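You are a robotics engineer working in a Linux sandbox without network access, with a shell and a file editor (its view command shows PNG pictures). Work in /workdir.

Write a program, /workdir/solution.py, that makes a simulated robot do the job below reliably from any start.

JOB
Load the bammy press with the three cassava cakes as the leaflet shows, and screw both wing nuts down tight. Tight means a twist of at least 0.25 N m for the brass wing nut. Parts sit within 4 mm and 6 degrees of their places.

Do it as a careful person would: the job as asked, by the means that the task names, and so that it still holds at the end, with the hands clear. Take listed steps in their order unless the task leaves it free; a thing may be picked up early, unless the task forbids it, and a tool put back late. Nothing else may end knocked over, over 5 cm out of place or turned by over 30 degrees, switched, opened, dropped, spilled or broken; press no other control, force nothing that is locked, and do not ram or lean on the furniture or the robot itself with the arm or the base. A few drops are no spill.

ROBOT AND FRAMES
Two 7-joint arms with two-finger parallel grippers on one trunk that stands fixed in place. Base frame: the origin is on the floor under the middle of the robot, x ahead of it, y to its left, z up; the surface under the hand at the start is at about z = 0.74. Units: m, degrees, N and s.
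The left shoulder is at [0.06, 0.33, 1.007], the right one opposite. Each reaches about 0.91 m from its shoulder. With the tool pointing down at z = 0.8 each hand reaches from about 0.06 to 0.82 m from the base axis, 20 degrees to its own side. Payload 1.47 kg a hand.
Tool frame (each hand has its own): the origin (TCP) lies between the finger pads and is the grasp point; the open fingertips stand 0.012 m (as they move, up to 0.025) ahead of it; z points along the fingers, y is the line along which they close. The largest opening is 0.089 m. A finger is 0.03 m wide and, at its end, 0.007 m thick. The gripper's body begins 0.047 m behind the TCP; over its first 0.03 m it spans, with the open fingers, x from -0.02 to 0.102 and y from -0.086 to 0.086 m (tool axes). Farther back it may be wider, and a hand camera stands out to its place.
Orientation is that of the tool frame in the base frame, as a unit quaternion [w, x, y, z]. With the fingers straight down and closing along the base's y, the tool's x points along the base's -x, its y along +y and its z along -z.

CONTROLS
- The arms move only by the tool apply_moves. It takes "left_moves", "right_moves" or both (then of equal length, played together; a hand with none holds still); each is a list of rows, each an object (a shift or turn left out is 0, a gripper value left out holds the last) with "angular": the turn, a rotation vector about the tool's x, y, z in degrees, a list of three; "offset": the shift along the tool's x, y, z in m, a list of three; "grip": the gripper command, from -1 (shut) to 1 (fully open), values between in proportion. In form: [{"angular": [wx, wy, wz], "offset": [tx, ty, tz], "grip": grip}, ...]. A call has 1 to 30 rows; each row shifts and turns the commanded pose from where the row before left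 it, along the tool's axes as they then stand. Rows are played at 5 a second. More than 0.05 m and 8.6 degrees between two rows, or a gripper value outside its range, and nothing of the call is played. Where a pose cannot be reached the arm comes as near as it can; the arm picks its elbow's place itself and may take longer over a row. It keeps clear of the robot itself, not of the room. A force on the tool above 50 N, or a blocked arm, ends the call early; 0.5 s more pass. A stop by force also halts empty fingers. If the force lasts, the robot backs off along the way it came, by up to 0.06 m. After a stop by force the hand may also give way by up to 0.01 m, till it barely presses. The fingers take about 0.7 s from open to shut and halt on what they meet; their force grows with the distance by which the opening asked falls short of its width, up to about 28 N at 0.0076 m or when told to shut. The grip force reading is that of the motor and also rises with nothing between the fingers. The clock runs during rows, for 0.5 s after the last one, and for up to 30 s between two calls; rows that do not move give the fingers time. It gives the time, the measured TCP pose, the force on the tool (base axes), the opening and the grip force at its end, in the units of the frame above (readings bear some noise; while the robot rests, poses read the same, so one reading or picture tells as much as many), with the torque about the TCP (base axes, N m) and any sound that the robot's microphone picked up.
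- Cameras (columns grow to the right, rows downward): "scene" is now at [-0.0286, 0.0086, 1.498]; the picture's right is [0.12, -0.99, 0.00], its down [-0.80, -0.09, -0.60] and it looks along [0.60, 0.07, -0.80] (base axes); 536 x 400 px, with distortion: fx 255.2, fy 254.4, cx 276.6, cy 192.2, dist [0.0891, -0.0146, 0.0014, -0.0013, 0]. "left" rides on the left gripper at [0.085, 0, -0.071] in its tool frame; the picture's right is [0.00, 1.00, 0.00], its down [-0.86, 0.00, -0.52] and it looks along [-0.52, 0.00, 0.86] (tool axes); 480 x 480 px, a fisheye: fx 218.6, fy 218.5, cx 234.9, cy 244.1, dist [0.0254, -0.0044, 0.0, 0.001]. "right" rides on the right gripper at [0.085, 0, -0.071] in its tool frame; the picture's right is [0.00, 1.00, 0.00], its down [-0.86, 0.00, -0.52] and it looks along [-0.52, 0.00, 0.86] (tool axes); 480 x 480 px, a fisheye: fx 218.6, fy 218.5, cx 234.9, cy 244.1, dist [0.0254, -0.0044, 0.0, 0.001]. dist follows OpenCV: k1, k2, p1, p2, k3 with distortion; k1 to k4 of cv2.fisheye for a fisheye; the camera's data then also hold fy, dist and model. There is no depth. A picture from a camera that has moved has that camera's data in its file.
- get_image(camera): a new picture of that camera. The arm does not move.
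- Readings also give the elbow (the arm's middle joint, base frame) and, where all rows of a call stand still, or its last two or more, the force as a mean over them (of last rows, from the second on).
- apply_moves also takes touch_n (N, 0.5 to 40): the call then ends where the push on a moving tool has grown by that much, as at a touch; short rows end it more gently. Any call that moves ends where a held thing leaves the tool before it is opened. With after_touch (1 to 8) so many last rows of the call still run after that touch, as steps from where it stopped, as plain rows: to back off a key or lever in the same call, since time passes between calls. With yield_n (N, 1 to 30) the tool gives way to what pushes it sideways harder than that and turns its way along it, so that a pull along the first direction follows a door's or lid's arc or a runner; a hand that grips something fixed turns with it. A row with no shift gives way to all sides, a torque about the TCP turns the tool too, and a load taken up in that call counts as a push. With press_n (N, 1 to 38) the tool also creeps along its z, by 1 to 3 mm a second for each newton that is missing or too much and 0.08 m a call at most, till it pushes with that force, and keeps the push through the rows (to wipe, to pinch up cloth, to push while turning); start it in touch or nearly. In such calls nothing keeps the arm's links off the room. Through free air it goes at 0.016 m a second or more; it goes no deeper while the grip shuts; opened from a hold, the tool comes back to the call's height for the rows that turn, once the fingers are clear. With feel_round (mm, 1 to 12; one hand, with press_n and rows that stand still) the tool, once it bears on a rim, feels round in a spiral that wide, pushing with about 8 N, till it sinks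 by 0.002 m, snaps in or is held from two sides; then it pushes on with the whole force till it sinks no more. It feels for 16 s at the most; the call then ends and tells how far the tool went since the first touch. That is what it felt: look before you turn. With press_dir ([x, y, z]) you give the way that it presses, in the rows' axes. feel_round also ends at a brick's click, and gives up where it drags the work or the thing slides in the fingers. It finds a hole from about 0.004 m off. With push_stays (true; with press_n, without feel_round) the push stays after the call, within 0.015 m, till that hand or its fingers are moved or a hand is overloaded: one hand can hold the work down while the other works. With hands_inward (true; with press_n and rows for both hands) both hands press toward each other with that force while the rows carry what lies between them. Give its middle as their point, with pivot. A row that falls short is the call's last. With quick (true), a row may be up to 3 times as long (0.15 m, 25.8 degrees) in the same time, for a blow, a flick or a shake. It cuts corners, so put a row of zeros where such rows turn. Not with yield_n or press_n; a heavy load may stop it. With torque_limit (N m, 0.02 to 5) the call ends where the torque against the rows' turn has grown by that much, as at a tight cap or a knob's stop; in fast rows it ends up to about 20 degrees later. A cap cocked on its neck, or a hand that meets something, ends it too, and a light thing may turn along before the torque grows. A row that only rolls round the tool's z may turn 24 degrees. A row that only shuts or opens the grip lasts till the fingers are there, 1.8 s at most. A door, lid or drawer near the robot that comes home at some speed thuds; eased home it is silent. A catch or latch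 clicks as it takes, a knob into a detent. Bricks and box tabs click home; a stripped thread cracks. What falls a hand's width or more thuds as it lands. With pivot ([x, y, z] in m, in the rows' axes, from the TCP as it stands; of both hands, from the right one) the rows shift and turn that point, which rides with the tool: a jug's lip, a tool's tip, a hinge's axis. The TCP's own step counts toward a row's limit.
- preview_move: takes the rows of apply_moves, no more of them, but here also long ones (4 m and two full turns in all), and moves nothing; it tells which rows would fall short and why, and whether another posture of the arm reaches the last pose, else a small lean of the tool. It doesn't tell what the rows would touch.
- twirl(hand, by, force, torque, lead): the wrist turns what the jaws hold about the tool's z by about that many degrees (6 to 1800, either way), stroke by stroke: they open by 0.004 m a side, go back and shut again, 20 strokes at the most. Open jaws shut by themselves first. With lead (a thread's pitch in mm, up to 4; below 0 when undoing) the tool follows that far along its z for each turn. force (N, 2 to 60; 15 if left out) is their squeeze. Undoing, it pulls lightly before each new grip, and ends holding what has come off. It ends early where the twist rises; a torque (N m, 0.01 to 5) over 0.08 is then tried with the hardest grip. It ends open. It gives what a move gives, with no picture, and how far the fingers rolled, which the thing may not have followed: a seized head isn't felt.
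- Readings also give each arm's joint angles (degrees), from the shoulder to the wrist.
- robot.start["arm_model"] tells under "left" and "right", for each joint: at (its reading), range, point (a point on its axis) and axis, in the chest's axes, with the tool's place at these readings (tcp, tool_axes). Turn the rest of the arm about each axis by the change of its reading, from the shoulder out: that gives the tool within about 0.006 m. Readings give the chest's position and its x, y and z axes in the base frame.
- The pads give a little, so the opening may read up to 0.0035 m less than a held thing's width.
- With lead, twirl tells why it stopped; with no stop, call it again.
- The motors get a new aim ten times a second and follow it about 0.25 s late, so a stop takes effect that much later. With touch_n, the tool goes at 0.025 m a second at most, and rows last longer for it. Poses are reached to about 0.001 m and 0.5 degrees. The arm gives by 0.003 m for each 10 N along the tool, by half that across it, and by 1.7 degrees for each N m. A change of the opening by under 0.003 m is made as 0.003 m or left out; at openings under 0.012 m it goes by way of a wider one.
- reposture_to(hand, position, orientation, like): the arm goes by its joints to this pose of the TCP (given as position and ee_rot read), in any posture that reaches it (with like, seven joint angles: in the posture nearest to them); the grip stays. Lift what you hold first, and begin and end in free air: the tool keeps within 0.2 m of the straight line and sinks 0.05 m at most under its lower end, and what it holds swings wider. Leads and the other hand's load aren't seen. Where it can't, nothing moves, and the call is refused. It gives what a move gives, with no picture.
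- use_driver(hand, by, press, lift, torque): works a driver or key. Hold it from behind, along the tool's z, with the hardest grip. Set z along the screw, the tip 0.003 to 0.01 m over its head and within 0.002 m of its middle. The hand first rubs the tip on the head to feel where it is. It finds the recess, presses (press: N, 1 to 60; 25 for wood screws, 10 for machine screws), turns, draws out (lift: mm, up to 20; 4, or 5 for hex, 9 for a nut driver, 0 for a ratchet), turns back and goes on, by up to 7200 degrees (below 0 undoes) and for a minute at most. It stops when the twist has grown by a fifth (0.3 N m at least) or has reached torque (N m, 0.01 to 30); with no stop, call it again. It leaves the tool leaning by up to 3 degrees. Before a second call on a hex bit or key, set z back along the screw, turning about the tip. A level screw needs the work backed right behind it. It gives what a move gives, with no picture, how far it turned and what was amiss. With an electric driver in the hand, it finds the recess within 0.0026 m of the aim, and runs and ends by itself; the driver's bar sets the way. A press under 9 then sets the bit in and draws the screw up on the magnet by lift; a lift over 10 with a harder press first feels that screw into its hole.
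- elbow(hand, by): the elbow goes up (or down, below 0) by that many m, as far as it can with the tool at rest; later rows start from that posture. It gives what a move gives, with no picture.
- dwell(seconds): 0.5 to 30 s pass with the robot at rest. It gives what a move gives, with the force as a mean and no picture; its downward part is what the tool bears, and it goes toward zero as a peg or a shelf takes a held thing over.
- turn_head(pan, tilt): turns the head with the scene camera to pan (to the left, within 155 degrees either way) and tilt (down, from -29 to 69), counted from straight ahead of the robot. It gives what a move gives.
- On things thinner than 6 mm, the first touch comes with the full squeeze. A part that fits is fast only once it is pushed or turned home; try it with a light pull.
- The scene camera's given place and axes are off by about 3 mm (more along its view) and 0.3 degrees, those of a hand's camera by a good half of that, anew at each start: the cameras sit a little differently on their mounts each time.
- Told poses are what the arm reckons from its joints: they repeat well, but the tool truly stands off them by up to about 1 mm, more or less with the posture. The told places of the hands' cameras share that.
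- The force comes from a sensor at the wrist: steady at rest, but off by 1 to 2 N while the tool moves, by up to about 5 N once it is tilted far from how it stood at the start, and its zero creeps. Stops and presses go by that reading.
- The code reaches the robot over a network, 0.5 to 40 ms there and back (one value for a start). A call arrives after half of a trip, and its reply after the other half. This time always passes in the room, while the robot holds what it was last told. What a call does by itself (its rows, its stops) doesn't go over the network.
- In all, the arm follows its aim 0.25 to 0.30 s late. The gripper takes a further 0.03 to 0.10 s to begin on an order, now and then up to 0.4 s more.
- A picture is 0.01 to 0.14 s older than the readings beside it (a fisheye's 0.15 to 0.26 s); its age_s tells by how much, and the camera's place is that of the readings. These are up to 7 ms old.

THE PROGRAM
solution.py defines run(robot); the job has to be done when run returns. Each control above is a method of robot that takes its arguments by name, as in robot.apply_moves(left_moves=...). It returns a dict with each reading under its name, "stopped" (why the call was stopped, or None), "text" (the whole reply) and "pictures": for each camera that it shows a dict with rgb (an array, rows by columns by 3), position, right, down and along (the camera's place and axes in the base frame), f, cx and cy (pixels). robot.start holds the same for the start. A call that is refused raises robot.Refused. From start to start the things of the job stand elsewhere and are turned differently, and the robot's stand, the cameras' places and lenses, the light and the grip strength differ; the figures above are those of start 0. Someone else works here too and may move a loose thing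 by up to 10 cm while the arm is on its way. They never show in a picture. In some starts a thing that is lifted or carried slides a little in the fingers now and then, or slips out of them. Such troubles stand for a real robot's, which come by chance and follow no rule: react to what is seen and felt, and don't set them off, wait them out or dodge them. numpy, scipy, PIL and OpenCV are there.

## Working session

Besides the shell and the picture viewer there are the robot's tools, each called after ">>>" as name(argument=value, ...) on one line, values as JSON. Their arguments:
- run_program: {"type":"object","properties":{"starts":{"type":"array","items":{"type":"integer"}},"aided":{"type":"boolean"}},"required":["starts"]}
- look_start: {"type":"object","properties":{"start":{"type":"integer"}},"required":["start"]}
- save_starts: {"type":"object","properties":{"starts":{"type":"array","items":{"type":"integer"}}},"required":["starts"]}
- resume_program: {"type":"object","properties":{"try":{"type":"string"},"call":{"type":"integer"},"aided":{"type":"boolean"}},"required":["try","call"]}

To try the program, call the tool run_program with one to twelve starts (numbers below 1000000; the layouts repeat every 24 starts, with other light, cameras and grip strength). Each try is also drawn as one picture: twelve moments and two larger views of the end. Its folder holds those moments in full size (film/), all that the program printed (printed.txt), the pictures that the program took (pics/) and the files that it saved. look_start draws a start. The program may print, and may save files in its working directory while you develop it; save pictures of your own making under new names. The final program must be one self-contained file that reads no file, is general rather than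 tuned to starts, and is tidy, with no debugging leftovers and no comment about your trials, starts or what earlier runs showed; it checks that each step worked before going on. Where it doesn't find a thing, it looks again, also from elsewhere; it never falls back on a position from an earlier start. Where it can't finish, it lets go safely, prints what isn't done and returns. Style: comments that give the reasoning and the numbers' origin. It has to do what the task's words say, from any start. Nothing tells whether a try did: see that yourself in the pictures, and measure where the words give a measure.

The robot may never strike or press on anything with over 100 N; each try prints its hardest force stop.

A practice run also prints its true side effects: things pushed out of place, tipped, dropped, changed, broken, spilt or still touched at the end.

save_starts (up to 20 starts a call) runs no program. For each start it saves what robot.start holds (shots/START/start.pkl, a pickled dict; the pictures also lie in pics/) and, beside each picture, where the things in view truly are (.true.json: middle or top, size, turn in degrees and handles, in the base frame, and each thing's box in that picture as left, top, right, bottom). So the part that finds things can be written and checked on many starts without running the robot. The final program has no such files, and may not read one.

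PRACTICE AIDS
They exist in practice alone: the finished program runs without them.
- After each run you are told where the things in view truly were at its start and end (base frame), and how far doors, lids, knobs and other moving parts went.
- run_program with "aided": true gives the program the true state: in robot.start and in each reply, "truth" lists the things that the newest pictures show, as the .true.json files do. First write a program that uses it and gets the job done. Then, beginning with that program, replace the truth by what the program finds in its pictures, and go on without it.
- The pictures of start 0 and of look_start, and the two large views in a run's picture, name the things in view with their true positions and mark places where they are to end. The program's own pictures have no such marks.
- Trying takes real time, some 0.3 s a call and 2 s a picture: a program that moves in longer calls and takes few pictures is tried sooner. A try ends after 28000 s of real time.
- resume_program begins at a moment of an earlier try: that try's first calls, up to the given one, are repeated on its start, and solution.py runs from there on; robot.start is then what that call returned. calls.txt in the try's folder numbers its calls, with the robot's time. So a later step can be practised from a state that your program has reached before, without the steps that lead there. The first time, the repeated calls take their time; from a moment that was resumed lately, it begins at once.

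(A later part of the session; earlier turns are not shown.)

```bash
cd /workdir; ls; ls src dev; wc -l src/*.py; cat mk.sh; cat dev/final.py
```

```text
__pycache__
dev
mk.sh
pics
runs
shots
solution.py
src
src_old
src_v1
src_v2
start0
t_layout.py
v
dev:
bad_bar.pkl
bad_cake.pkl
bad_nut.pkl
bad_pan.pkl
bad_plunger.pkl
bad_ring.pkl
base0.py
c1.py
c2.py
c3.py
cal0.py
cam0.py
cases.pkl
clean_v1.py
clean_v2.py
col.py
corr0.npy
corr0r.npy
crop.py
ed.py
final.py
header.txt
hook.py
lay.py
layouts.pkl
leaf.py
lib.py
lies.py
m0.pkl
m007.pkl
m1.py
m2.py
m3.py
m4.py
m5.py
mc.py
mc1.py
mc2.py
mc3.py
mc3_bar.pkl
mkresume.py
p1.py
p2.py
p3.py
p4.py
p5.py
p6.py
p7.py
p8.py
p9.py
pics.py
resume.py
rs.sh
s1.py
s2.py
s3.py
s4.py
s5.py
s6.py
s7.py
s8.py
show.py
stress.py
stress2.py
sum.py
t1.py
t10.py
t11.py
t12.py
t13.py
t14.py
t15.py
t16.py
t17.py
t18.py
t19.py
t2.py
t20.py
t21.py
t22.py
t23.py
t3.py
t4.py
t5.py
t6.py
t7.py
t8.py
t9.py
worlds.pkl
worlds.py
x_cake.py
x_chat.py
x_chat2.py
x_dent.py
x_mech0.py
x_mech1.py
x_mech2.py
x_mech3.py
x_mech4.py
x_nut.py
x_side.py
x_stuck.py
x_survey.py

src:
a_geometry.py
b_shapes.py
c_view.py
d_world.py
e_arm.py
f_plan.py
g_job.py
  181 src/a_geometry.py
  129 src/b_shapes.py
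  196 src/c_view.py
  258 src/d_world.py
  148 src/e_arm.py
  280 src/f_plan.py
  565 src/g_job.py
 1757 total
cd /workdir; cat src/[a-h]_*.py dev/hook.py > solution.py; python -m py_compile solution.py && wc -l solution.py
"""Build the clean solution.py from src/."""
import glob, re, subprocess, sys
parts = []
for name in sorted(glob.glob('/workdir/src/[a-g]_*.py')):
    lines = []
    for line in open(name).read().split('\n'):
        if line.rstrip().endswith('# dev'):
            continue
        line = re.sub(r'^(\s*)#\+', r'\1', line)
        lines.append(line.rstrip())
    parts.append('\n'.join(lines).strip('\n'))
text = open('/workdir/dev/header.txt').read() + '\n' + '\n\n\n'.join(parts) + '\n'
open('/workdir/solution.py', 'w').write(text)
compile(text, 'solution.py', 'exec')
assert 'dbg' not in text and '# dev' not in text and 'truth' not in text and 'open(' not in text
print(len(text.split('\n')), 'lines')
```

```bash
cd /workdir; cat dev/header.txt; cat src/a_geometry.py src/b_shapes.py
```

```text
"""Load the bammy press as its leaflet shows, and screw both wing nuts down tight.

The leaflet's order is: drip pan, three rings, a cake into each ring, a plunger on each cake,
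the bar over both studs, and a wing nut on each stud.

The hand cameras do all the seeing. Each thing is found by its colour and then measured by laying
the edges of a small solid model on the pictures. One arm works at a time: it looks at a part again
just before it takes it, sees how the part sits in the fingers, lowers it by feel and looks whether
it is in its place. A part that one arm cannot take straight to its place is first set down where
either arm can. Whenever a check fails, the part is looked for afresh and the step is done again.
"""
import collections
import copy
import dataclasses
import functools
import itertools

import cv2
import numpy as np
from scipy.spatial import ConvexHull
from scipy.spatial.transform import Rotation

MM = 0.001
TABLE = 0.74
UP = np.array([0.0, 0.0, 1.0])


# ---------------------------------------------------------------- frames
# A pose is a 4 x 4 matrix; angles are in degrees unless named otherwise.

def frame(position=(0, 0, 0), axes=np.eye(3)):
    pose = np.eye(4)
    pose[:3, :3], pose[:3, 3] = axes, position
    return pose


def shift(x=0.0, y=0.0, z=0.0):
    return frame((x, y, z))


def turn(x=0.0, y=0.0, z=0.0):
    return frame(axes=Rotation.from_rotvec([x, y, z], degrees=True).as_matrix())


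def inverse(pose):
    return frame(-pose[:3, 3] @ pose[:3, :3], pose[:3, :3].T)


def carry(pose, points):
    return np.asarray(points) @ pose[:3, :3].T + pose[:3, 3]


def unit(vectors):
    return vectors / np.maximum(np.linalg.norm(vectors, axis=-1, keepdims=True), 1e-12)


def wrap(angle, period=360.0):
    return (angle + period / 2) % period - period / 2


def bearing(vector):
    return np.degrees(np.arctan2(vector[1], vector[0]))


def heading(pose):
    return bearing(pose[:2, 0])


def lean(pose):
    """Angle between the pose's z and the vertical, whichever way up it is."""
    return np.degrees(np.arccos(min(1.0, abs(pose[2, 2]))))


def turn_between(a, b):
    """Rotation vector, in a's axes, that turns pose a into pose b."""
    return Rotation.from_matrix(a[:3, :3].T @ b[:3, :3]).as_rotvec(degrees=True)


def apart(a, b):
    """Distance of two poses as seen from above."""
    return np.linalg.norm(a[:2, 3] - b[:2, 3])


def standing(x, y, z=TABLE, yaw=0.0):
    return shift(x, y, z) @ turn(z=yaw)


def nudged(pose, step, axes=np.eye(3)):
    """The pose shifted by step[:3] and turned about its origin by step[3:], along the given axes."""
    spin = Rotation.from_rotvec(axes @ step[3:], degrees=True).as_matrix()
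    return frame(pose[:3, 3] + axes @ step[:3], spin @ pose[:3, :3])


# ---------------------------------------------------------------- solids

class Solid:
    """A convex body from its corners in mm: face planes, and points along its edges."""

    def __init__(self, corners, spacing=3 * MM):
        self.corners, self.spacing = np.asarray(corners, float) * MM, spacing
        hull = ConvexHull(self.corners)
        self.triangles = self.corners[hull.simplices]
        self.planes = np.unique(hull.equations.round(6), axis=0)
        self.middle = (self.corners.min(0) + self.corners.max(0)) / 2
        self.radius = np.linalg.norm(self.corners - self.middle, axis=1).max()
        rows = []
        for face, neighbours in enumerate(hull.neighbors):
            for k, other in enumerate(neighbours):
                first, second = hull.equations[[face, other], :3]
                if face < other and first @ second < 0.9999:
                    a, b = np.delete(self.triangles[face], k, 0)
                    count = max(1, round(np.linalg.norm(b - a) / spacing))
                    rows += [(a + (b - a) * (i + 0.5) / count, unit(b - a), first, second)
                             for i in range(count)]
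        self.points, self.tangents, self.face_a, self.face_b = np.array(rows).transpose(1, 0, 2)

    def skin(self):
        """Points all over the surface, corners included."""
        points = [self.corners]
        for a, b, c in self.triangles:
            count = int(max(np.linalg.norm([b - a, c - b, a - c], axis=1)) / self.spacing) + 1
            i, j = np.tril_indices(count + 1)
            points.append(a + np.outer(i / count, b - a) + np.outer(j / count, c - b))
        points = np.vstack(points)
        return points[np.unique((points / self.spacing).round(), axis=0, return_index=True)[1]]

    def contour(self, eye):
        """Points, tangents and outward directions of the outline as seen from eye."""
        sight = eye - self.points
        on = ((sight * self.face_a).sum(1) > 0) != ((sight * self.face_b).sum(1) > 0)
        return self.points[on], self.tangents[on], unit(self.face_a[on] + self.face_b[on])

    def entry(self, eye, rays):
        """How far each unit ray from eye runs before it enters the body (inf if it misses)."""
        result = np.full(len(rays), np.inf)
        to_middle = self.middle - eye
        near = to_middle @ to_middle - (rays @ to_middle) ** 2 < self.radius ** 2
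        slope = rays[near] @ self.planes[:, :3].T
        cut = -(self.planes[:, :3] @ eye + self.planes[:, 3]) / np.where(abs(slope) < 1e-9, 1e-9, slope)
        enter = np.where(slope <= -1e-9, cut, 0).max(1)
        leave = np.where(slope > -1e-9, cut, np.inf).min(1)
        result[near] = np.where((enter > 0) & (enter < leave), enter, np.inf)
        return result

    def top(self, pose, spots, margin):
        """Height of the body over each (x, y) spot, once it is widened by margin (0 beside it)."""
        normals = self.planes[:, :3] @ pose[:3, :3].T
        offsets = self.planes[:, 3] - normals @ pose[:3, 3] - margin * np.linalg.norm(normals[:, :2], axis=1)
        upper = normals[:, 2] > -1e-6
        cut = -(spots @ normals[:, :2].T + offsets) / np.where(upper, np.maximum(normals[:, 2], 1e-6), normals[:, 2])
        high = cut[..., upper].min(-1)
        return np.where(high > cut[..., ~upper].max(-1), high, 0)


def block(x, y, z, spacing=3 * MM):
    return Solid(list(itertools.product(x, y, z)), spacing)


def lathe(profile, at=(0, 0), sides=40, spacing=3 * MM):
    """A body of revolution from (radius, height) pairs."""
    angles = np.arange(sides) * 2 * np.pi / sides
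    return Solid([(at[0] + r * np.cos(a), at[1] + r * np.sin(a), z) for r, z in profile for a in angles], spacing)


class Marks:
    """Lines on a part's surface, in mm and anticlockwise, with the colour mix in which they stand out.

    A width of 0 is a step, brighter on the inner side; else a bright line that wide.
    """

    def __init__(self, lines, mix, width=0.0):
        points, tangents = np.array(lines, float).transpose(1, 0, 2)
        self.points, self.tangents = points * MM, unit(tangents)
        self.outward = unit(np.cross(self.tangents, UP))
        self.mix, self.width = np.array(mix, float), width * MM


def circles(middles, radius, count):
    spokes = [np.array([np.cos(a), np.sin(a), 0]) for a in np.arange(count) * 2 * np.pi / count]
    return [(middle + radius * spoke, np.cross(UP, spoke)) for middle in middles for spoke in spokes]


def polyline(corners, spacing):
    lines = []
    for a, b in zip(np.array(corners), np.array(corners[1:])):
        count = int(np.linalg.norm(b - a) / spacing)
        lines += [(a + (b - a) * i / count, b - a) for i in range(1, count)]
    return lines


def rectangle(x, y, z, spacing=4):
    return polyline([(x, -y, z), (x, y, z), (-x, y, z), (-x, -y, z), (x, -y, z)], spacing)


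# ---------------------------------------------------------------- the things
# Sizes in mm, measured from the parts. Each thing's origin is the middle of its underside, x along its length.

NOT_BLUE = (1.0, 0.0, -0.62)    # this mix of red, green and blue is nearly nil on the table, in light or shade
SIDES = (-1, 1)


class Shape:
    """What a kind of thing looks like.

    colour names its class of pixels and level the height (mm) at which most of that shows from above.
    Its lines are the marks, and the outline of the outlined solids in the colour mix given;
    they may be off by slop pixels.
    """

    def __init__(self, name, solids, colour=None, level=0, marks=(), outlined=(), mix=NOT_BLUE, slop=1.0):
        self.name, self.solids, self.colour, self.level = name, solids, colour, level * MM
        self.marks, self.outlined, self.mix, self.slop = marks, outlined, np.array(mix, float), slop
        self.corners = np.vstack([solid.corners for solid in solids])
        self.half_length, self.half_width, self.height = self.corners.max(0)
        self.round, self.long = self.half_length < 1.2 * self.half_width, self.half_length > 0.1
        # Some things show other lines when they are held, after that, in the press, or fallen over.
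        self.held = self.dented = self.seated = self.fallen = self

    def skin(self):
        return np.vstack([solid.skin() for solid in self.solids])


def press_shape():
    plank = block((-170.7, 170.7), (-55, 55), (0, 30))
    fences = [block((-100, 100), (43 * side, 52 * side), (30, 39)) for side in SIDES]
    fences += [block((122 * side, 131 * side), (-30, 30), (30, 39)) for side in SIDES]
    posts = [lathe([(radius, 30), (radius, top)], (148 * side, 0), 16)
             for side in SIDES for radius, top in ((8.5, 102), (4, 137))]
    nails = circles([(158 * i, 40 * j, 31.5) for i in SIDES for j in SIDES], 3.6, 16)
    return Shape("press", [plank, *fences, *posts], "brown", 30,
                 [Marks(rectangle(170.7, 55, 30, 6), NOT_BLUE), Marks(nails, (-0.2, 0.4, 0.6))])


def pan_shape():
    walls = [block((-120, 120), (39.5 * side, 41 * side), (0, 18)) for side in SIDES]
    walls += [block((118.5 * side, 120 * side), (-41, 41), (0, 18)) for side in SIDES]
    return Shape("pan", [block((-120, 120), (-41, 41), (0, 4), 8 * MM), *walls], "grey", 12,
                 [Marks(rectangle(120.3, 41, 18), (0.5, 0.7, -0.6))])


def ring_shape():
    angles = np.linspace(0, 2 * np.pi, 21)
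    staves = [Solid([(r * np.cos(a), r * np.sin(a), z) for r in (27.3, 29.5) for a in pair for z in (0, 38)], 10 * MM)
              for pair in zip(angles, angles[1:])]
    ring = Shape("ring", staves, "steel", 38, [Marks(circles([(0, 0, 38)], 27.9, 72), (0.8, 0.2, -0.2), 2.5)])
    ring.fallen = Shape("ring", staves, outlined=[lathe([(29.5, 0), (29.5, 38)])])
    return ring


def cake_shape():
    body = lathe([(22.1, 0), (24.8, 3.7), (24.8, 20), (23, 22)])
    cake = Shape("cake", [body], "white", 22, outlined=[body], mix=(1, 0, -0.45))
    squeezed, dented = (Solid(body.corners / MM * scale) for scale in ((1.02, 0.84, 1), (1, 0.95, 1)))
    cake.held = Shape("cake", [squeezed], outlined=[squeezed], mix=cake.mix, slop=1.5)
    cake.dented = Shape("cake", [dented], outlined=[dented], mix=cake.mix)
    cake.seated = Shape("cake", [body], marks=[Marks(circles([(0, 0, 22)], 21.9, 48), (0.5, 0.5, 0))])
    return cake


def plunger_shape():
    solids = [lathe([(23, 0), (25.5, 2.8), (25.5, 16.5), (24, 18)]), lathe([(11.7, 18), (11.7, 44.6), (10.7, 45.6)], sides=24)]
    return Shape("plunger", solids, "tan", 17, outlined=solids, mix=(0.5, 0.5, -0.9))


def bar_shape():
    holes = circles([(148 * side, 0, 22) for side in SIDES], 5.1, 20)
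    bar = Shape("bar", [block((-168, 168), (-17, 17), (0, 22), 8 * MM)], "brown", 22,
                [Marks(rectangle(168, 16.8, 22, 5), NOT_BLUE), Marks(holes, (-1, 0, 0))])
    bar.fallen = Shape("bar", bar.solids, outlined=bar.solids)
    return bar


def nut_shape():
    hub, wing = lathe([(11, 0), (8, 12.4)], sides=24), ((8.5, 3), (22.4, 17.4), (18, 23.4), (14.4, 22.3), (6, 12.4))
    wings = [Solid([(x * side, y, z) for x, z in wing for y in (-2, 2)], 2 * MM) for side in SIDES]
    top = [Marks(circles([(0, 0, 12.4)], 3.8, 20), (-0.7, -0.5, 0.2)), Marks(circles([(0, 0, 12.4)], 8, 32), (0.5, 0.5, -0.6))]
    nut = Shape("nut", [hub, *wings], "brass", 12, top, wings, (0.3, 0.6, -0.7))
    nut.fallen = Shape("nut", nut.solids, outlined=nut.solids, mix=nut.mix)
    return nut


def board_shape():
    return Shape("board", [block((-130, 130), (-42.5, 42.5), (0, 12))], "green", 12,
                 [Marks(rectangle(130, 42.5, 12, 8), (-0.4, 1.3, -0.8))], slop=2)


def leaflet_shape():
    """It stands like a tent; the foot and the sides of each leaf are its lines."""
    leaves = [polyline([(x * side, y * side, z) for x, y, z in ((-210, 0, 265), (-210, -96, 0), (210, -96, 0), (210, 0, 265))], 10)
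              for side in SIDES]
    tent = Solid([(210 * side, y, z) for side in SIDES for y, z in ((-96, 0), (96, 0), (0, 265))], 50 * MM)
    return Shape("leaflet", [tent], "paper", 0, [Marks(leaves[0] + leaves[1], (1, 0, -0.3))], slop=2)


PRESS, PAN, RING, CAKE, PLUNGER = press_shape(), pan_shape(), ring_shape(), cake_shape(), plunger_shape()
BAR, NUT, BOARD, LEAFLET = bar_shape(), nut_shape(), board_shape(), leaflet_shape()
COUNT = {PRESS: 1, BAR: 1, PAN: 1, BOARD: 1, LEAFLET: 1, PLUNGER: 3, CAKE: 3, RING: 3, NUT: 2}


def fingertip(opening):
    """How far the fingertips stand ahead of the TCP: they swing on 55 mm links, 12 mm ahead when open."""
    sine = 0.645 - (0.0887 - opening) / 2 / 0.055
    return 0.012 + 0.055 * (np.sqrt(1 - sine ** 2) - 0.764)


GRIPPER_BODY = [block((-24, 32), (-52, 52), (-80, -46), 10 * MM), block((-55, 40), (-52, 52), (-200, -75), 14 * MM),
                block((72, 108), (-15, 15), (-97, -59), 8 * MM)]    # the last is the camera


@functools.lru_cache(None)
def hand_shape(opening):
    """The gripper in the tool frame, at an opening in whole mm."""
    half, tip = opening / 2, fingertip(opening * MM) / MM
    knuckle_y, knuckle_z = (np.interp(opening, [0, 27, 62, 89], track) for track in ([50, 64, 78, 86], [-35, -41, -51, -64]))
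    link = (half, tip - 36), (half + 13, tip - 37), (knuckle_y, knuckle_z), (knuckle_y, knuckle_z - 6), (half / 2 + 8, -50)
    fingers = [solid for side in SIDES for solid in (
        block((-15, 15), (side * half, side * (half + 7)), (tip - 9, tip)),
        block((-15.5, 15.5), (side * half, side * (half + 12)), (tip - 38, tip - 9), 5 * MM),
        Solid([(x, side * y, z) for x in (-15, 15) for y, z in link], 8 * MM))]
    return Shape("hand", GRIPPER_BODY + fingers)
```

```bash
cd /workdir; cat src/c_view.py src/d_world.py
```

```text
# ---------------------------------------------------------------- pictures

TABLE_COLOUR = np.array([88.0, 110.0, 134.0])    # the blue of the table under even light


def sample(image, pixels):
    """The image's values at pixels of any shape (..., 2), interpolated."""
    flat = pixels.reshape(-1, pixels.shape[-2] if pixels.ndim > 2 else 1, 2).astype(np.float32)
    values = cv2.remap(image, flat, None, cv2.INTER_LINEAR)
    return values.reshape(pixels.shape[:-1] + image.shape[2:])


class View:
    """A picture of a hand's fisheye camera, with the place that it was taken from."""

    def __init__(self, picture, tool, opening, mount, bias):
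        left, _, right = np.linalg.svd(np.array([picture["right"], picture["down"], picture["along"]]).T)
        self.told = bias @ frame(picture["position"], left @ right)
        self.focal = np.array([picture["f"], picture["fy"]])
        self.centre = np.array([picture["cx"], picture["cy"]])
        self.dist = np.r_[picture["dist"][::-1], 1.0]
        self.tool, self.opening = tool, opening
        self.remount(mount)
        # Each camera has its own cast and exposure: scale the channels till the table has its usual blue.
        image = cv2.GaussianBlur(picture["rgb"].astype(np.float32), (0, 0), 0.6)
        some = image[:300:3, ::3].reshape(-1, 3)
        blue = some[(some[:, 2] > 1.25 * some[:, 0]) & (some[:, 2] > 1.08 * some[:, 1]) & (some[:, 2] > 50)]
        gain = TABLE_COLOUR / np.median(blue, 0) if len(blue) > 300 else np.ones(3)
        self.image = image * gain.astype(np.float32)
        rows, columns = np.indices(image.shape[:2])
        self.lit = np.hypot(rows - self.centre[1], columns - self.centre[0]) < 238    # the fisheye's circle
        self.lit[:2] = self.lit[-2:] = self.lit[:, :2] = self.lit[:, -2:] = False

    def clear(self):
        """The pixels that show the room and not the hand, with a few to spare."""
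        grid = np.indices(self.lit.shape)[::-1, ::4, ::4].transpose(1, 2, 0)
        seen = self.shows(self.eye + self.rays(grid.reshape(-1, 2))).reshape(grid.shape[:2])
        return cv2.resize(cv2.erode(seen.astype(np.float32), np.ones((3, 3))), self.lit.shape[::-1])

    @functools.lru_cache(32)
    def pixels_of(self, colour):
        """1 where the picture has that colour. Ratios to the table's colour hold in light and shade."""
        red, light, blue = np.log((self.image + 4) / (TABLE_COLOUR + 4)).transpose(2, 0, 1)
        warm, green = red - blue, light - (red + blue) / 2
        grey = (warm > 0.35) & (warm < 0.8) & (abs(green) < 0.08)
        return {"blue": (abs(warm) < 0.2) & (light > -0.6), "paper": (warm > 0.35) & (green < 0.05),
                "grey": grey, "white": grey & (light > 0.1), "steel": np.clip(warm / 0.25 - 0.6, 0, 1) * (warm < 0.7),
                "brown": (warm > 0.75) & (green < -0.03), "tan": (warm > 0.8) & (green > 0) & (green < 0.11 * warm),
                "brass": (warm > 0.65) & (green > 0.12 * warm), "green": (warm < 0.6) & (green > 0.15)}[colour].astype(np.float32)

    def remount(self, mount):
        """Correct the told place by the mount's error: a shift and a turn along the camera's axes."""
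        self.pose = nudged(self.told, mount, self.told[:3, :3])
        self.eye = self.pose[:3, 3]

    def move(self, correction):
        """Correct the arm's reckoning of where the picture was taken."""
        self.told, self.pose, self.tool = correction @ self.told, correction @ self.pose, correction @ self.tool
        self.eye = self.pose[:3, 3]

    def project(self, points):
        local = (np.asarray(points) - self.eye) @ self.pose[:3, :3]
        off = np.hypot(local[..., 0], local[..., 1])
        angle = np.arctan2(off, local[..., 2])
        scale = angle * np.polyval(self.dist, angle ** 2) / np.maximum(off, 1e-12)
        return local[..., :2] * scale[..., None] * self.focal + self.centre

    def rays(self, pixels):
        flat = (np.asarray(pixels, float) - self.centre) / self.focal
        angle = bent = np.linalg.norm(flat, axis=-1)
        for _ in range(5):
            angle = bent / np.polyval(self.dist, angle ** 2)
        local = np.concatenate([unit(flat) * np.sin(angle)[..., None], np.cos(angle)[..., None]], -1)
        return local @ self.pose[:3, :3].T

    def on_level(self, pixels, z):
        rays = self.rays(pixels)
        return self.eye + rays * ((z - self.eye[2]) / np.minimum(rays[..., 2:], -1e-3))

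    def depth(self, things, points):
        """Distance from the eye, on the way through each point, to the first of the (shape, pose) things."""
        result = np.full(len(points), np.inf)
        rays = unit(points - self.eye)
        for shape, pose in things:
            eye, local = carry(inverse(pose), self.eye), rays @ pose[:3, :3]
            for solid in shape.solids:
                result = np.minimum(result, solid.entry(eye, local))
        return result

    def shows(self, points, things=()):
        """Which points lie in the picture and are hidden neither by the hand nor by the things."""
        columns, rows = np.clip(self.project(points), 0, np.array(self.lit.shape[::-1]) - 1).round().astype(int).T
        cover = self.depth([(hand_shape(round(self.opening / MM)), self.tool), *things], points)
        return self.lit[rows, columns] & (cover > np.linalg.norm(points - self.eye, axis=1) - 1 * MM)


# ---------------------------------------------------------------- fitting a shape to pictures

def traces(view, shape, pose, others):
    """The visible lines of a shape, in groups: points, tangents, outward directions, mix, width."""
    eye = carry(inverse(pose), view.eye)
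    groups = [(m.points, m.tangents, m.outward, m.mix, m.width) for m in shape.marks if eye[2] > m.points[:, 2].min()]
    if shape.outlined:
        points, tangents, outward = map(np.vstack, zip(*[solid.contour(eye) for solid in shape.outlined]))
        # Only the outer outline counts: where the part lies over itself there is little to see.
        aside = unit(np.cross(tangents, points - eye))
        aside *= np.sign((aside * outward).sum(1))[:, None]
        free = np.isinf(view.depth([(shape, pose)], carry(pose, points + 0.6 * MM * aside)))
        groups.append((points[free], tangents[free], aside[free], shape.mix, 0.0))
    for points, tangents, outward, mix, width in groups:
        seen = view.shows(carry(pose, points), [(shape, pose), *others])
        if seen.any():
            yield points[seen], tangents[seen], outward[seen], mix, width


def seek(view, pose, trace, reach):
    """Look across each point of a trace for its line: pixel found, the normal there, and the contrast."""
    points, tangents, outward, mix, width = trace
    pixels = view.project(carry(pose, points))
    along = unit(view.project(carry(pose, points + 0.1 * MM * tangents)) - pixels)
    out = view.project(carry(pose, points + 0.1 * MM * outward)) - pixels
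    normal = along[:, ::-1] * [1, -1]
    per_metre = (normal * out).sum(1) / (0.1 * MM)
    normal *= np.sign(per_metre)[:, None]
    steps = np.arange(-reach, reach + 0.1, 0.5)
    grey = view.image @ mix.astype(np.float32)

    def profile(offset):
        line = pixels[:, None] + (steps + np.reshape(offset, (-1, 1)))[..., None] * normal[:, None]
        return sum(sample(grey, line + k * along[:, None]) for k in (-1, 0, 1)) / 3

    if width:
        flank = width * abs(per_metre) / 2 + 1.3
        inner = np.maximum(flank - 2.3, 0)
        rise, fall = profile(-inner) - profile(-flank), profile(inner) - profile(flank)
        response = (rise + fall) / 2 - 0.2 * abs(rise - fall)
    else:
        response = profile(-1.0) - profile(1.0)
    before, peak, after = response[:, :-2], response[:, 1:-1], response[:, 2:]
    peaks = np.where((peak >= before) & (peak >= after), np.maximum(peak, 0), 0)
    best = np.arange(len(peaks)), (peaks * (1 - 0.4 * (steps[1:-1] / reach) ** 2)).argmax(1)    # the nearer the better
    bend = np.maximum(2 * peak[best] - before[best] - after[best], 1e-6)
    offset = steps[1:-1][best[1]] + np.clip(0.25 * (after[best] - before[best]) / bend, -0.25, 0.25)
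    return pixels + offset[:, None] * normal, normal, peaks[best]


class Fit:
    """The pose that lays a shape's lines on those of the pictures.

    spread says how far off the guess may be (m and degrees, along axes); reaches are the search
    widths in pixels, round by round. With mount given, the camera's mount is fitted as well.
    score is the share of the visible lines that were found where the fitted pose puts them;
    slop widens what counts as there, for things very near the camera.
    """

    MOUNT_SPREAD = np.array([3 * MM, 3 * MM, 5 * MM, 0.3, 0.3, 0.3])    # from the robot's description

    def __init__(self, views, shape, guess, spread, reaches=(6, 4, 2.5, 2), others=(), axes=np.eye(3), mount=None, slop=1):
        spread = np.r_[spread, self.MOUNT_SPREAD] if mount is not None else np.array(spread, float)
        state = np.zeros(len(spread)) if mount is None else np.r_[np.zeros(6), mount] / spread
        self.pose, self.mount, self.score, self.count = guess, mount, 0.0, 0

        def settle(state):
            self.pose = nudged(guess, (state * spread)[:6], axes)
            if mount is not None:
                self.mount = (state * spread)[6:]
                for view in views:
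                    view.remount(self.mount)

        def misses(state):
            settle(state)
            return np.concatenate([((view.project(carry(self.pose, points)) - pixels) * normal).sum(1)
                                   for view, points, pixels, normal, _ in found])

        for reach in reaches:
            settle(state)
            found = [(view, trace[0], *seek(view, self.pose, trace, reach))
                     for view in views for trace in traces(view, shape, self.pose, others)]
            self.count = sum(len(entry[1]) for entry in found)
            if self.count < 8:
                self.score = 0.0
                return
            contrast = np.concatenate([entry[4] for entry in found])
            trust = contrast ** 2 / (contrast ** 2 + 8.0 ** 2)
            miss = misses(state)
            slopes = np.array([(misses(state + 1e-3 * step) - miss) / 1e-3 for step in np.eye(len(state))]).T
            change = np.zeros(len(state))
            for width in np.geomspace(reach / 2, reach / 5, 6):
                weight = trust / (1 + ((miss + slopes @ change) / width) ** 2) ** 2
                normal_matrix = slopes.T @ (slopes * weight[:, None]) + np.eye(len(state))
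                change = -np.linalg.solve(normal_matrix, slopes.T @ (weight * miss) + state)
            state = state + change
            self.score = float(np.mean((abs(misses(state)) < slop * shape.slop) & (contrast > 5)))


# ---------------------------------------------------------------- finding things

# How far a fit may move from its guess: x, y, z in m, then turns about them in degrees.
SLIDING = (10 * MM, 10 * MM, 1e-6, 1e-4, 1e-4, 8)
FREE = (10 * MM, 10 * MM, 6 * MM, 12, 12, 8)
WIDE_SEARCH = (10, 6, 4, 2.5, 2)
REACH = 0.93    # no hand gets to anything that lies farther ahead


def overhead(views, colour, level, cell, area):
    """Lay the pictures out on a level as seen from above: the spots, their share of a colour, and which are seen."""
    eyes = np.array([view.eye[:2] for view in views])
    low, high = np.maximum(eyes.min(0) - 0.34, area[0]), np.minimum(eyes.max(0) + 0.34, area[1])
    spots = np.stack(np.meshgrid(*map(np.arange, low, high, (cell, cell)), [level], indexing="ij"), -1)[:, :, 0]
    total, weight = np.zeros((2, *spots.shape[:2]), np.float32)
    for view in views:
        pixels, distance = view.project(spots), np.linalg.norm(spots - view.eye, axis=-1)
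        # The nearest camera counts most; past 55 degrees from the vertical things hide each other.
        trust = sample(view.clear, pixels) * (view.eye[2] - level > 0.57 * distance) / distance ** 6
        total += trust * sample(view.pixels_of(colour), pixels)
        weight += trust
    return spots, total / np.maximum(weight, 1e-6), (weight > 0).astype(np.float32)


@functools.lru_cache(None)
def stencil(shape, yaw, cell):
    """Masks of a shape's footprint and of a band round it, each summing to 1."""
    fine, band = cell / 3, max(2 * cell, 5 * MM)
    size = 2 * int((np.hypot(shape.half_length, shape.half_width) + 2 * band) / cell) + 1
    inside = np.zeros((3 * size, 3 * size), np.uint8)
    for solid in shape.solids:
        corners = carry(turn(z=yaw), solid.corners)[:, 1::-1] / fine + (3 * size - 1) / 2
        cv2.fillConvexPoly(inside, cv2.convexHull(corners.round().astype(np.int32)), 1)
    away = cv2.distanceTransform(1 - inside, cv2.DIST_L2, 3) * fine
    masks = [cv2.resize(np.float32(mask), (size, size), interpolation=cv2.INTER_AREA)
             for mask in (inside, (away > 1.5 * MM) & (away < 1.5 * MM + band))]
    return [mask / mask.sum() for mask in masks]


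def likely_poses(views, shape, area):
    """Upright poses on the table at which the shape's colour fills its footprint and ends there, best first."""
    cell = 4 * MM if shape.long else 2 * MM
    spots, share, seen = overhead(views, shape.colour, TABLE + shape.level, cell, area)
    yaws = [0] if shape.round else range(0, 180, 3 if shape.long else 15)
    scores = []
    for yaw in yaws:
        (inside, inside_seen), (band, band_seen) = (
            [cv2.filter2D(layer, -1, mask, borderType=cv2.BORDER_CONSTANT) for layer in (share, seen)]
            for mask in stencil(shape, yaw, cell))
        scores.append(inside / np.maximum(inside_seen, 0.8) - band / np.maximum(band_seen, 0.5))
    best, which = np.max(scores, 0), np.argmax(scores, 0)
    for _ in range(COUNT[shape] + 2):
        at = np.unravel_index(best.argmax(), best.shape)
        # A ring's rim and a nut's wings never fill their footprint, and the tall leaflet spills over its own.
        if best[at] < (0.3 if shape in (RING, NUT, LEAFLET) else 0.5):
            return
        yield standing(*spots[at][:2], TABLE, yaws[which[at]])
        best[np.linalg.norm(spots - spots[at], axis=-1) < (0.1 if shape.long else 0.035)] = 0


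class Relief:
    """The height of whatever stands on the table, each thing widened by a margin, on a grid of 1 mm."""

    CORNER = np.array([0.1, -0.9])

    def __init__(self, bodies, margin):
        self.heights = np.full((1100, 1900), TABLE, np.float32)
        for shape, pose in bodies:
            for solid in shape.solids:
                corners = carry(pose, solid.corners)[:, :2]
                (i0, i1), (j0, j1) = self.cells(np.array([corners.min(0) - margin, corners.max(0) + margin + MM]))
                spots = np.mgrid[i0:i1, j0:j1].transpose(1, 2, 0) * MM + self.CORNER
                self.heights[i0:i1, j0:j1] = np.maximum(self.heights[i0:i1, j0:j1], solid.top(pose, spots, margin))

    def cells(self, points):
        cells = np.clip((points[..., :2] - self.CORNER) / MM + 0.5, 0, np.array(self.heights.shape) - 1).astype(int)
        return cells[..., 0], cells[..., 1]

    def under(self, points):
        return self.heights[self.cells(points)]

    def lift(self, points):
        """How far the points have to rise to be clear (below 0 if they are)."""
        return float((self.under(points) - points[:, 2]).max())


class Thing:
    def __init__(self, shape, pose):
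        self.shape, self.pose = shape, pose
        self.fixed = shape in (PRESS, LEAFLET)    # also true of a part once it is in its place

    @property
    def middle(self):
        return carry(self.pose, UP * self.shape.height / 2)

    def covers(self, pose):
        """Whether a pose lies within its footprint."""
        return np.all(abs(carry(inverse(self.pose), pose[:3, 3])[:2]) < (self.shape.half_length, self.shape.half_width))


def look_of(shape, pose):
    return shape.fallen if pose[2, 2] < 0.7 else shape


def attitudes(shape, yaw):
    """Ways in which a thing may lie, 15 degrees apart; a long one hardly turns from the yaw that it had."""
    if shape.long:
        return [turn(z=yaw + z) @ turn(y=y) @ turn(x=x) for z in range(-12, 13, 3) for y in (-18, -12, -6, 0, 6, 12, 18)
                for x in (-30, -15, 0, 15, 30)]
    # Rings and cakes are the same either way up.
    tilts = range(0, 91 if shape in (RING, CAKE) else 181, 15)
    return [turn(z=z) @ turn(x=x) for x in tilts
            for z in np.arange(0, 360, 15 / max(np.sin(np.radians(x)), 0.04 if shape.round else 1))]


def hunt(views, shape, near, radius, others):
    """The best fit of a thing that lies in any attitude, on whatever is there, within the radius of a pose."""
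    ground, centring = Relief(others, 0), shift(z=-shape.height / 2)
    steps = np.arange(-radius, radius + MM, 3 * MM)
    spots = np.array([(x, y, 0) for x in steps for y in steps if np.hypot(x, y) <= radius]) + near[:3, 3] * (1, 1, 0)
    blurred = [cv2.GaussianBlur(view.image, (0, 0), 1.0) for view in views]
    guesses = collections.defaultdict(list)    # for each look apart, as their lines differ in strength
    for attitude in attitudes(shape, heading(near)):
        look = look_of(shape, attitude)
        # Let it sink on each spot till it rests, and see how much of its lines shows there.
        skin = carry(attitude @ centring, shape.skin[::len(shape.skin) // 200 + 1])
        rests = spots + UP * (ground.under(spots[:, None] + skin) - skin[:, 2]).max(1, keepdims=True)
        typical = shift(*near[:2, 3], np.median(rests[:, 2])) @ attitude @ centring
        strength = []
        for view, image in zip(views, blurred):
            for points, _, outward, mix, width in traces(view, look, typical, ()):
                points, outward = carry(attitude @ centring, points[::2]), carry(attitude, outward[::2])
                inner, on, outer = (sample(image, view.project(rests[:, None] + points + side * outward)) @ mix
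                                    for side in (-2.5 * MM, 0, 2.5 * MM))
                strength.append(np.clip(on - (inner + outer) / 2 if width else inner - outer, -5, 15))
        if strength:
            strength = np.hstack(strength).mean(1)
            guesses[look] += [(strength[k], shift(*rests[k]) @ attitude @ centring) for k in np.argsort(-strength)[:2]]
    fits = [Fit(views, look, guess, FREE, others=others)
            for look in guesses for _, guess in sorted(guesses[look], key=lambda guess: -guess[0])[:30]]
    # A true fit shows enough of the thing, and neither floats nor cuts into what it lies on.
    fits = [fit for fit in fits if fit.count >= 25 and abs(ground.lift(carry(fit.pose, shape.skin))) < 8 * MM]
    return max(fits, key=lambda fit: fit.score, default=None)


class World:
    """What is known of the table and the things on it."""

    def __init__(self, views):
        spots, blue, seen = overhead(views, "blue", TABLE, 10 * MM, ((0.1, -0.9), (1.1, 1.0)))
        rows, columns = (np.flatnonzero(blue.sum(axis) > 0.25 * seen.sum(axis) + 5) for axis in (1, 0))
        self.area = spots[rows[0], columns[0], :2], spots[rows[-1], columns[-1], :2]
        self.things = []
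        self.failed = []    # tool poses in which the fingers did not get what they went for

    def of(self, shape):
        return [thing for thing in self.things if thing.shape is shape]

    def loose(self, shape):
        return [thing for thing in self.of(shape) if not thing.fixed]

    def complete(self, shape):
        return len(self.of(shape)) >= COUNT[shape]

    def failures(self, tool):
        """How often the hand has failed in about that pose."""
        return sum(apart(tool, failed) < 20 * MM and np.linalg.norm(turn_between(tool, failed)) < 25 for failed in self.failed)

    def supposing(self, extra=(), without=None):
        """The world as it would be with more things in it, or with one less."""
        other = copy.copy(self)
        other.things = [thing for thing in self.things if thing is not without] + list(extra)
        return other

    def bodies(self, but=None, near=None):
        """Shapes and poses of the things: all but one, and if asked only those near a pose."""
        return [(thing.shape, thing.pose) for thing in self.things if thing is not but
                and (near is None or apart(thing.pose, near) < 0.2 + thing.shape.half_length)]

    def measure(self, thing, views):
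        """Fit a thing afresh from about where it is thought to be. It stands level unless it plainly does not."""
        shape, others = thing.shape, self.bodies(thing, thing.pose)
        views = sorted(views, key=lambda view: np.linalg.norm(view.eye - thing.middle))[:4]
        level, ground = standing(*thing.middle[:2], TABLE, heading(thing.pose)), Relief(others, 0)
        if shape.long:
            # The search places long things less well along their length than across it.
            guesses = [level @ shift(x=along) for along in (0, -12 * MM, 12 * MM)]
        else:
            guesses = [shift(z=z - TABLE) @ level for z in {TABLE, float(ground.under(level[:3, 3]))}]
        best = max((Fit(views, shape, guess, SLIDING, WIDE_SEARCH, others) for guess in guesses), key=lambda fit: fit.score)
        if shape.dented is not shape and best.score < 0.8:
            best = max(best, *(Fit(views, shape.dented, guess @ turn(z=yaw), SLIDING, WIDE_SEARCH, others)
                               for guess in guesses for yaw in range(0, 180, 30)), key=lambda fit: fit.score)
        if ground.under(best.pose[:3, 3]) > best.pose[2, 3] + 6 * MM:
            best.score = 0    # it cannot lie inside another thing
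        odd = []
        if lean(thing.pose) > 1 or thing.pose[2, 3] > TABLE + 15 * MM:
            odd.append(Fit(views, look_of(shape, thing.pose), thing.pose, FREE, others=others))
        if shape is BAR and best.score < 0.8:
            on_its_side = level @ shift(0, shape.height / 2, shape.half_width) @ turn(x=90)
            odd += [Fit(views, shape.fallen, on_its_side @ shift(x=along), SLIDING, WIDE_SEARCH, others)
                    for along in (0, -12 * MM, 12 * MM)]
        propped = ground.lift(carry(best.pose, shape.corners)) > 3 * MM
        if not shape.long and max(fit.score for fit in [best, *odd]) < (0.85 if propped else 0.6):
            odd.append(hunt(views, shape, shift(*thing.middle), 15 * MM, others))
        odd = max(filter(None, odd), key=lambda fit: fit.score, default=None)
        if odd: dbg('      odd', shape.name, 'level %.2f odd %.2f %.0f deg' % (best.score, odd.score, lean(odd.pose)))  # dev
        if odd and odd.score > best.score + 0.12 and (lean(odd.pose) > 8 or odd.pose[2, 3] > best.pose[2, 3] + 6 * MM):
            best = odd
        thing.pose = best.pose
        return best.score

    def discover(self, views, shape, enough=0.5):
        """Add the things of a kind that the pictures show on the table and that are not known yet."""
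        for pose in likely_poses(views, shape, self.area):
            if any(thing.covers(pose) for thing in self.things if thing.shape is not BOARD or shape is BOARD):
                continue    # that colour belongs to a known thing
            new = Thing(shape, pose)
            if not self.complete(shape) and self.measure(new, views) > enough:
                dbg('      found', shape.name, new.middle, 'lean %.0f' % lean(new.pose)) if len(views) < 3 else 0  # dev
                self.things.append(new)

    def track_down(self, views, thing, radius):
        """Add a thing if it is seen to lie in any attitude near where it was. Returns whether it is."""
        fit = hunt(views, thing.shape, thing.pose, radius, self.bodies(near=thing.pose))
        dbg('   hunted', thing.shape.name, fit and ('%.2f' % fit.score, fit.pose[:3, 3] * 1e3, 'lean %.0f' % lean(fit.pose)))  # dev
        if fit and fit.score > 0.5:
            thing.pose = fit.pose
            self.things.append(thing)
            dbg_thing('hunted', thing, views[-1])  # dev
        return thing in self.things

    def stray(self, view, shape):
        """The place of a patch of the kind's colour that no known thing accounts for, as of a fallen one; or None."""
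        size, cell = min(shape.half_width, shape.height), 3 * MM
        inner = self.area[0] + 0.04, np.minimum(self.area[1] - 0.04, (REACH, np.inf))
        spots, share, _ = overhead([view], shape.colour, TABLE + size, cell, inner)
        known = np.isfinite(view.depth(self.bodies(), spots.reshape(-1, 3))).reshape(share.shape)
        share = cv2.GaussianBlur(share * (1 - cv2.dilate(np.float32(known), np.ones((3, 3)))), (0, 0), size / cell / 2)
        return standing(*spots[np.unravel_index(share.argmax(), share.shape)][:2]) if share.max() > 0.4 else None

    def review(self, view, wanted=None):
        """Forget the loose things that a picture shows to be gone, and find where they are now."""
        for thing in [thing for thing in self.things if not thing.fixed]:
            others = self.bodies(thing, thing.pose)
            plain = (np.linalg.norm(thing.middle[:2] - view.eye[:2]) < view.eye[2] - TABLE and lean(thing.pose) < 8
                     and view.shows(carry(thing.pose, thing.shape.corners), others).mean() > 0.7)
            if plain or thing is wanted:
                fit = max((Fit([view], look_of(thing.shape, thing.pose), thing.pose, SLIDING, reaches, others)
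                           for reaches in (WIDE_SEARCH, WIDE_SEARCH[2:])), key=lambda fit: fit.score)
                if fit.score < 0.3 or apart(fit.pose, thing.pose) > 9 * MM:
                    dbg('      gone', thing.shape.name, thing.middle, '%.2f %.0f' % (fit.score, apart(fit.pose, thing.pose) / MM))  # dev
                    self.things.remove(thing)
        for shape in COUNT:
            if not self.complete(shape):
                self.discover([view], shape)
```

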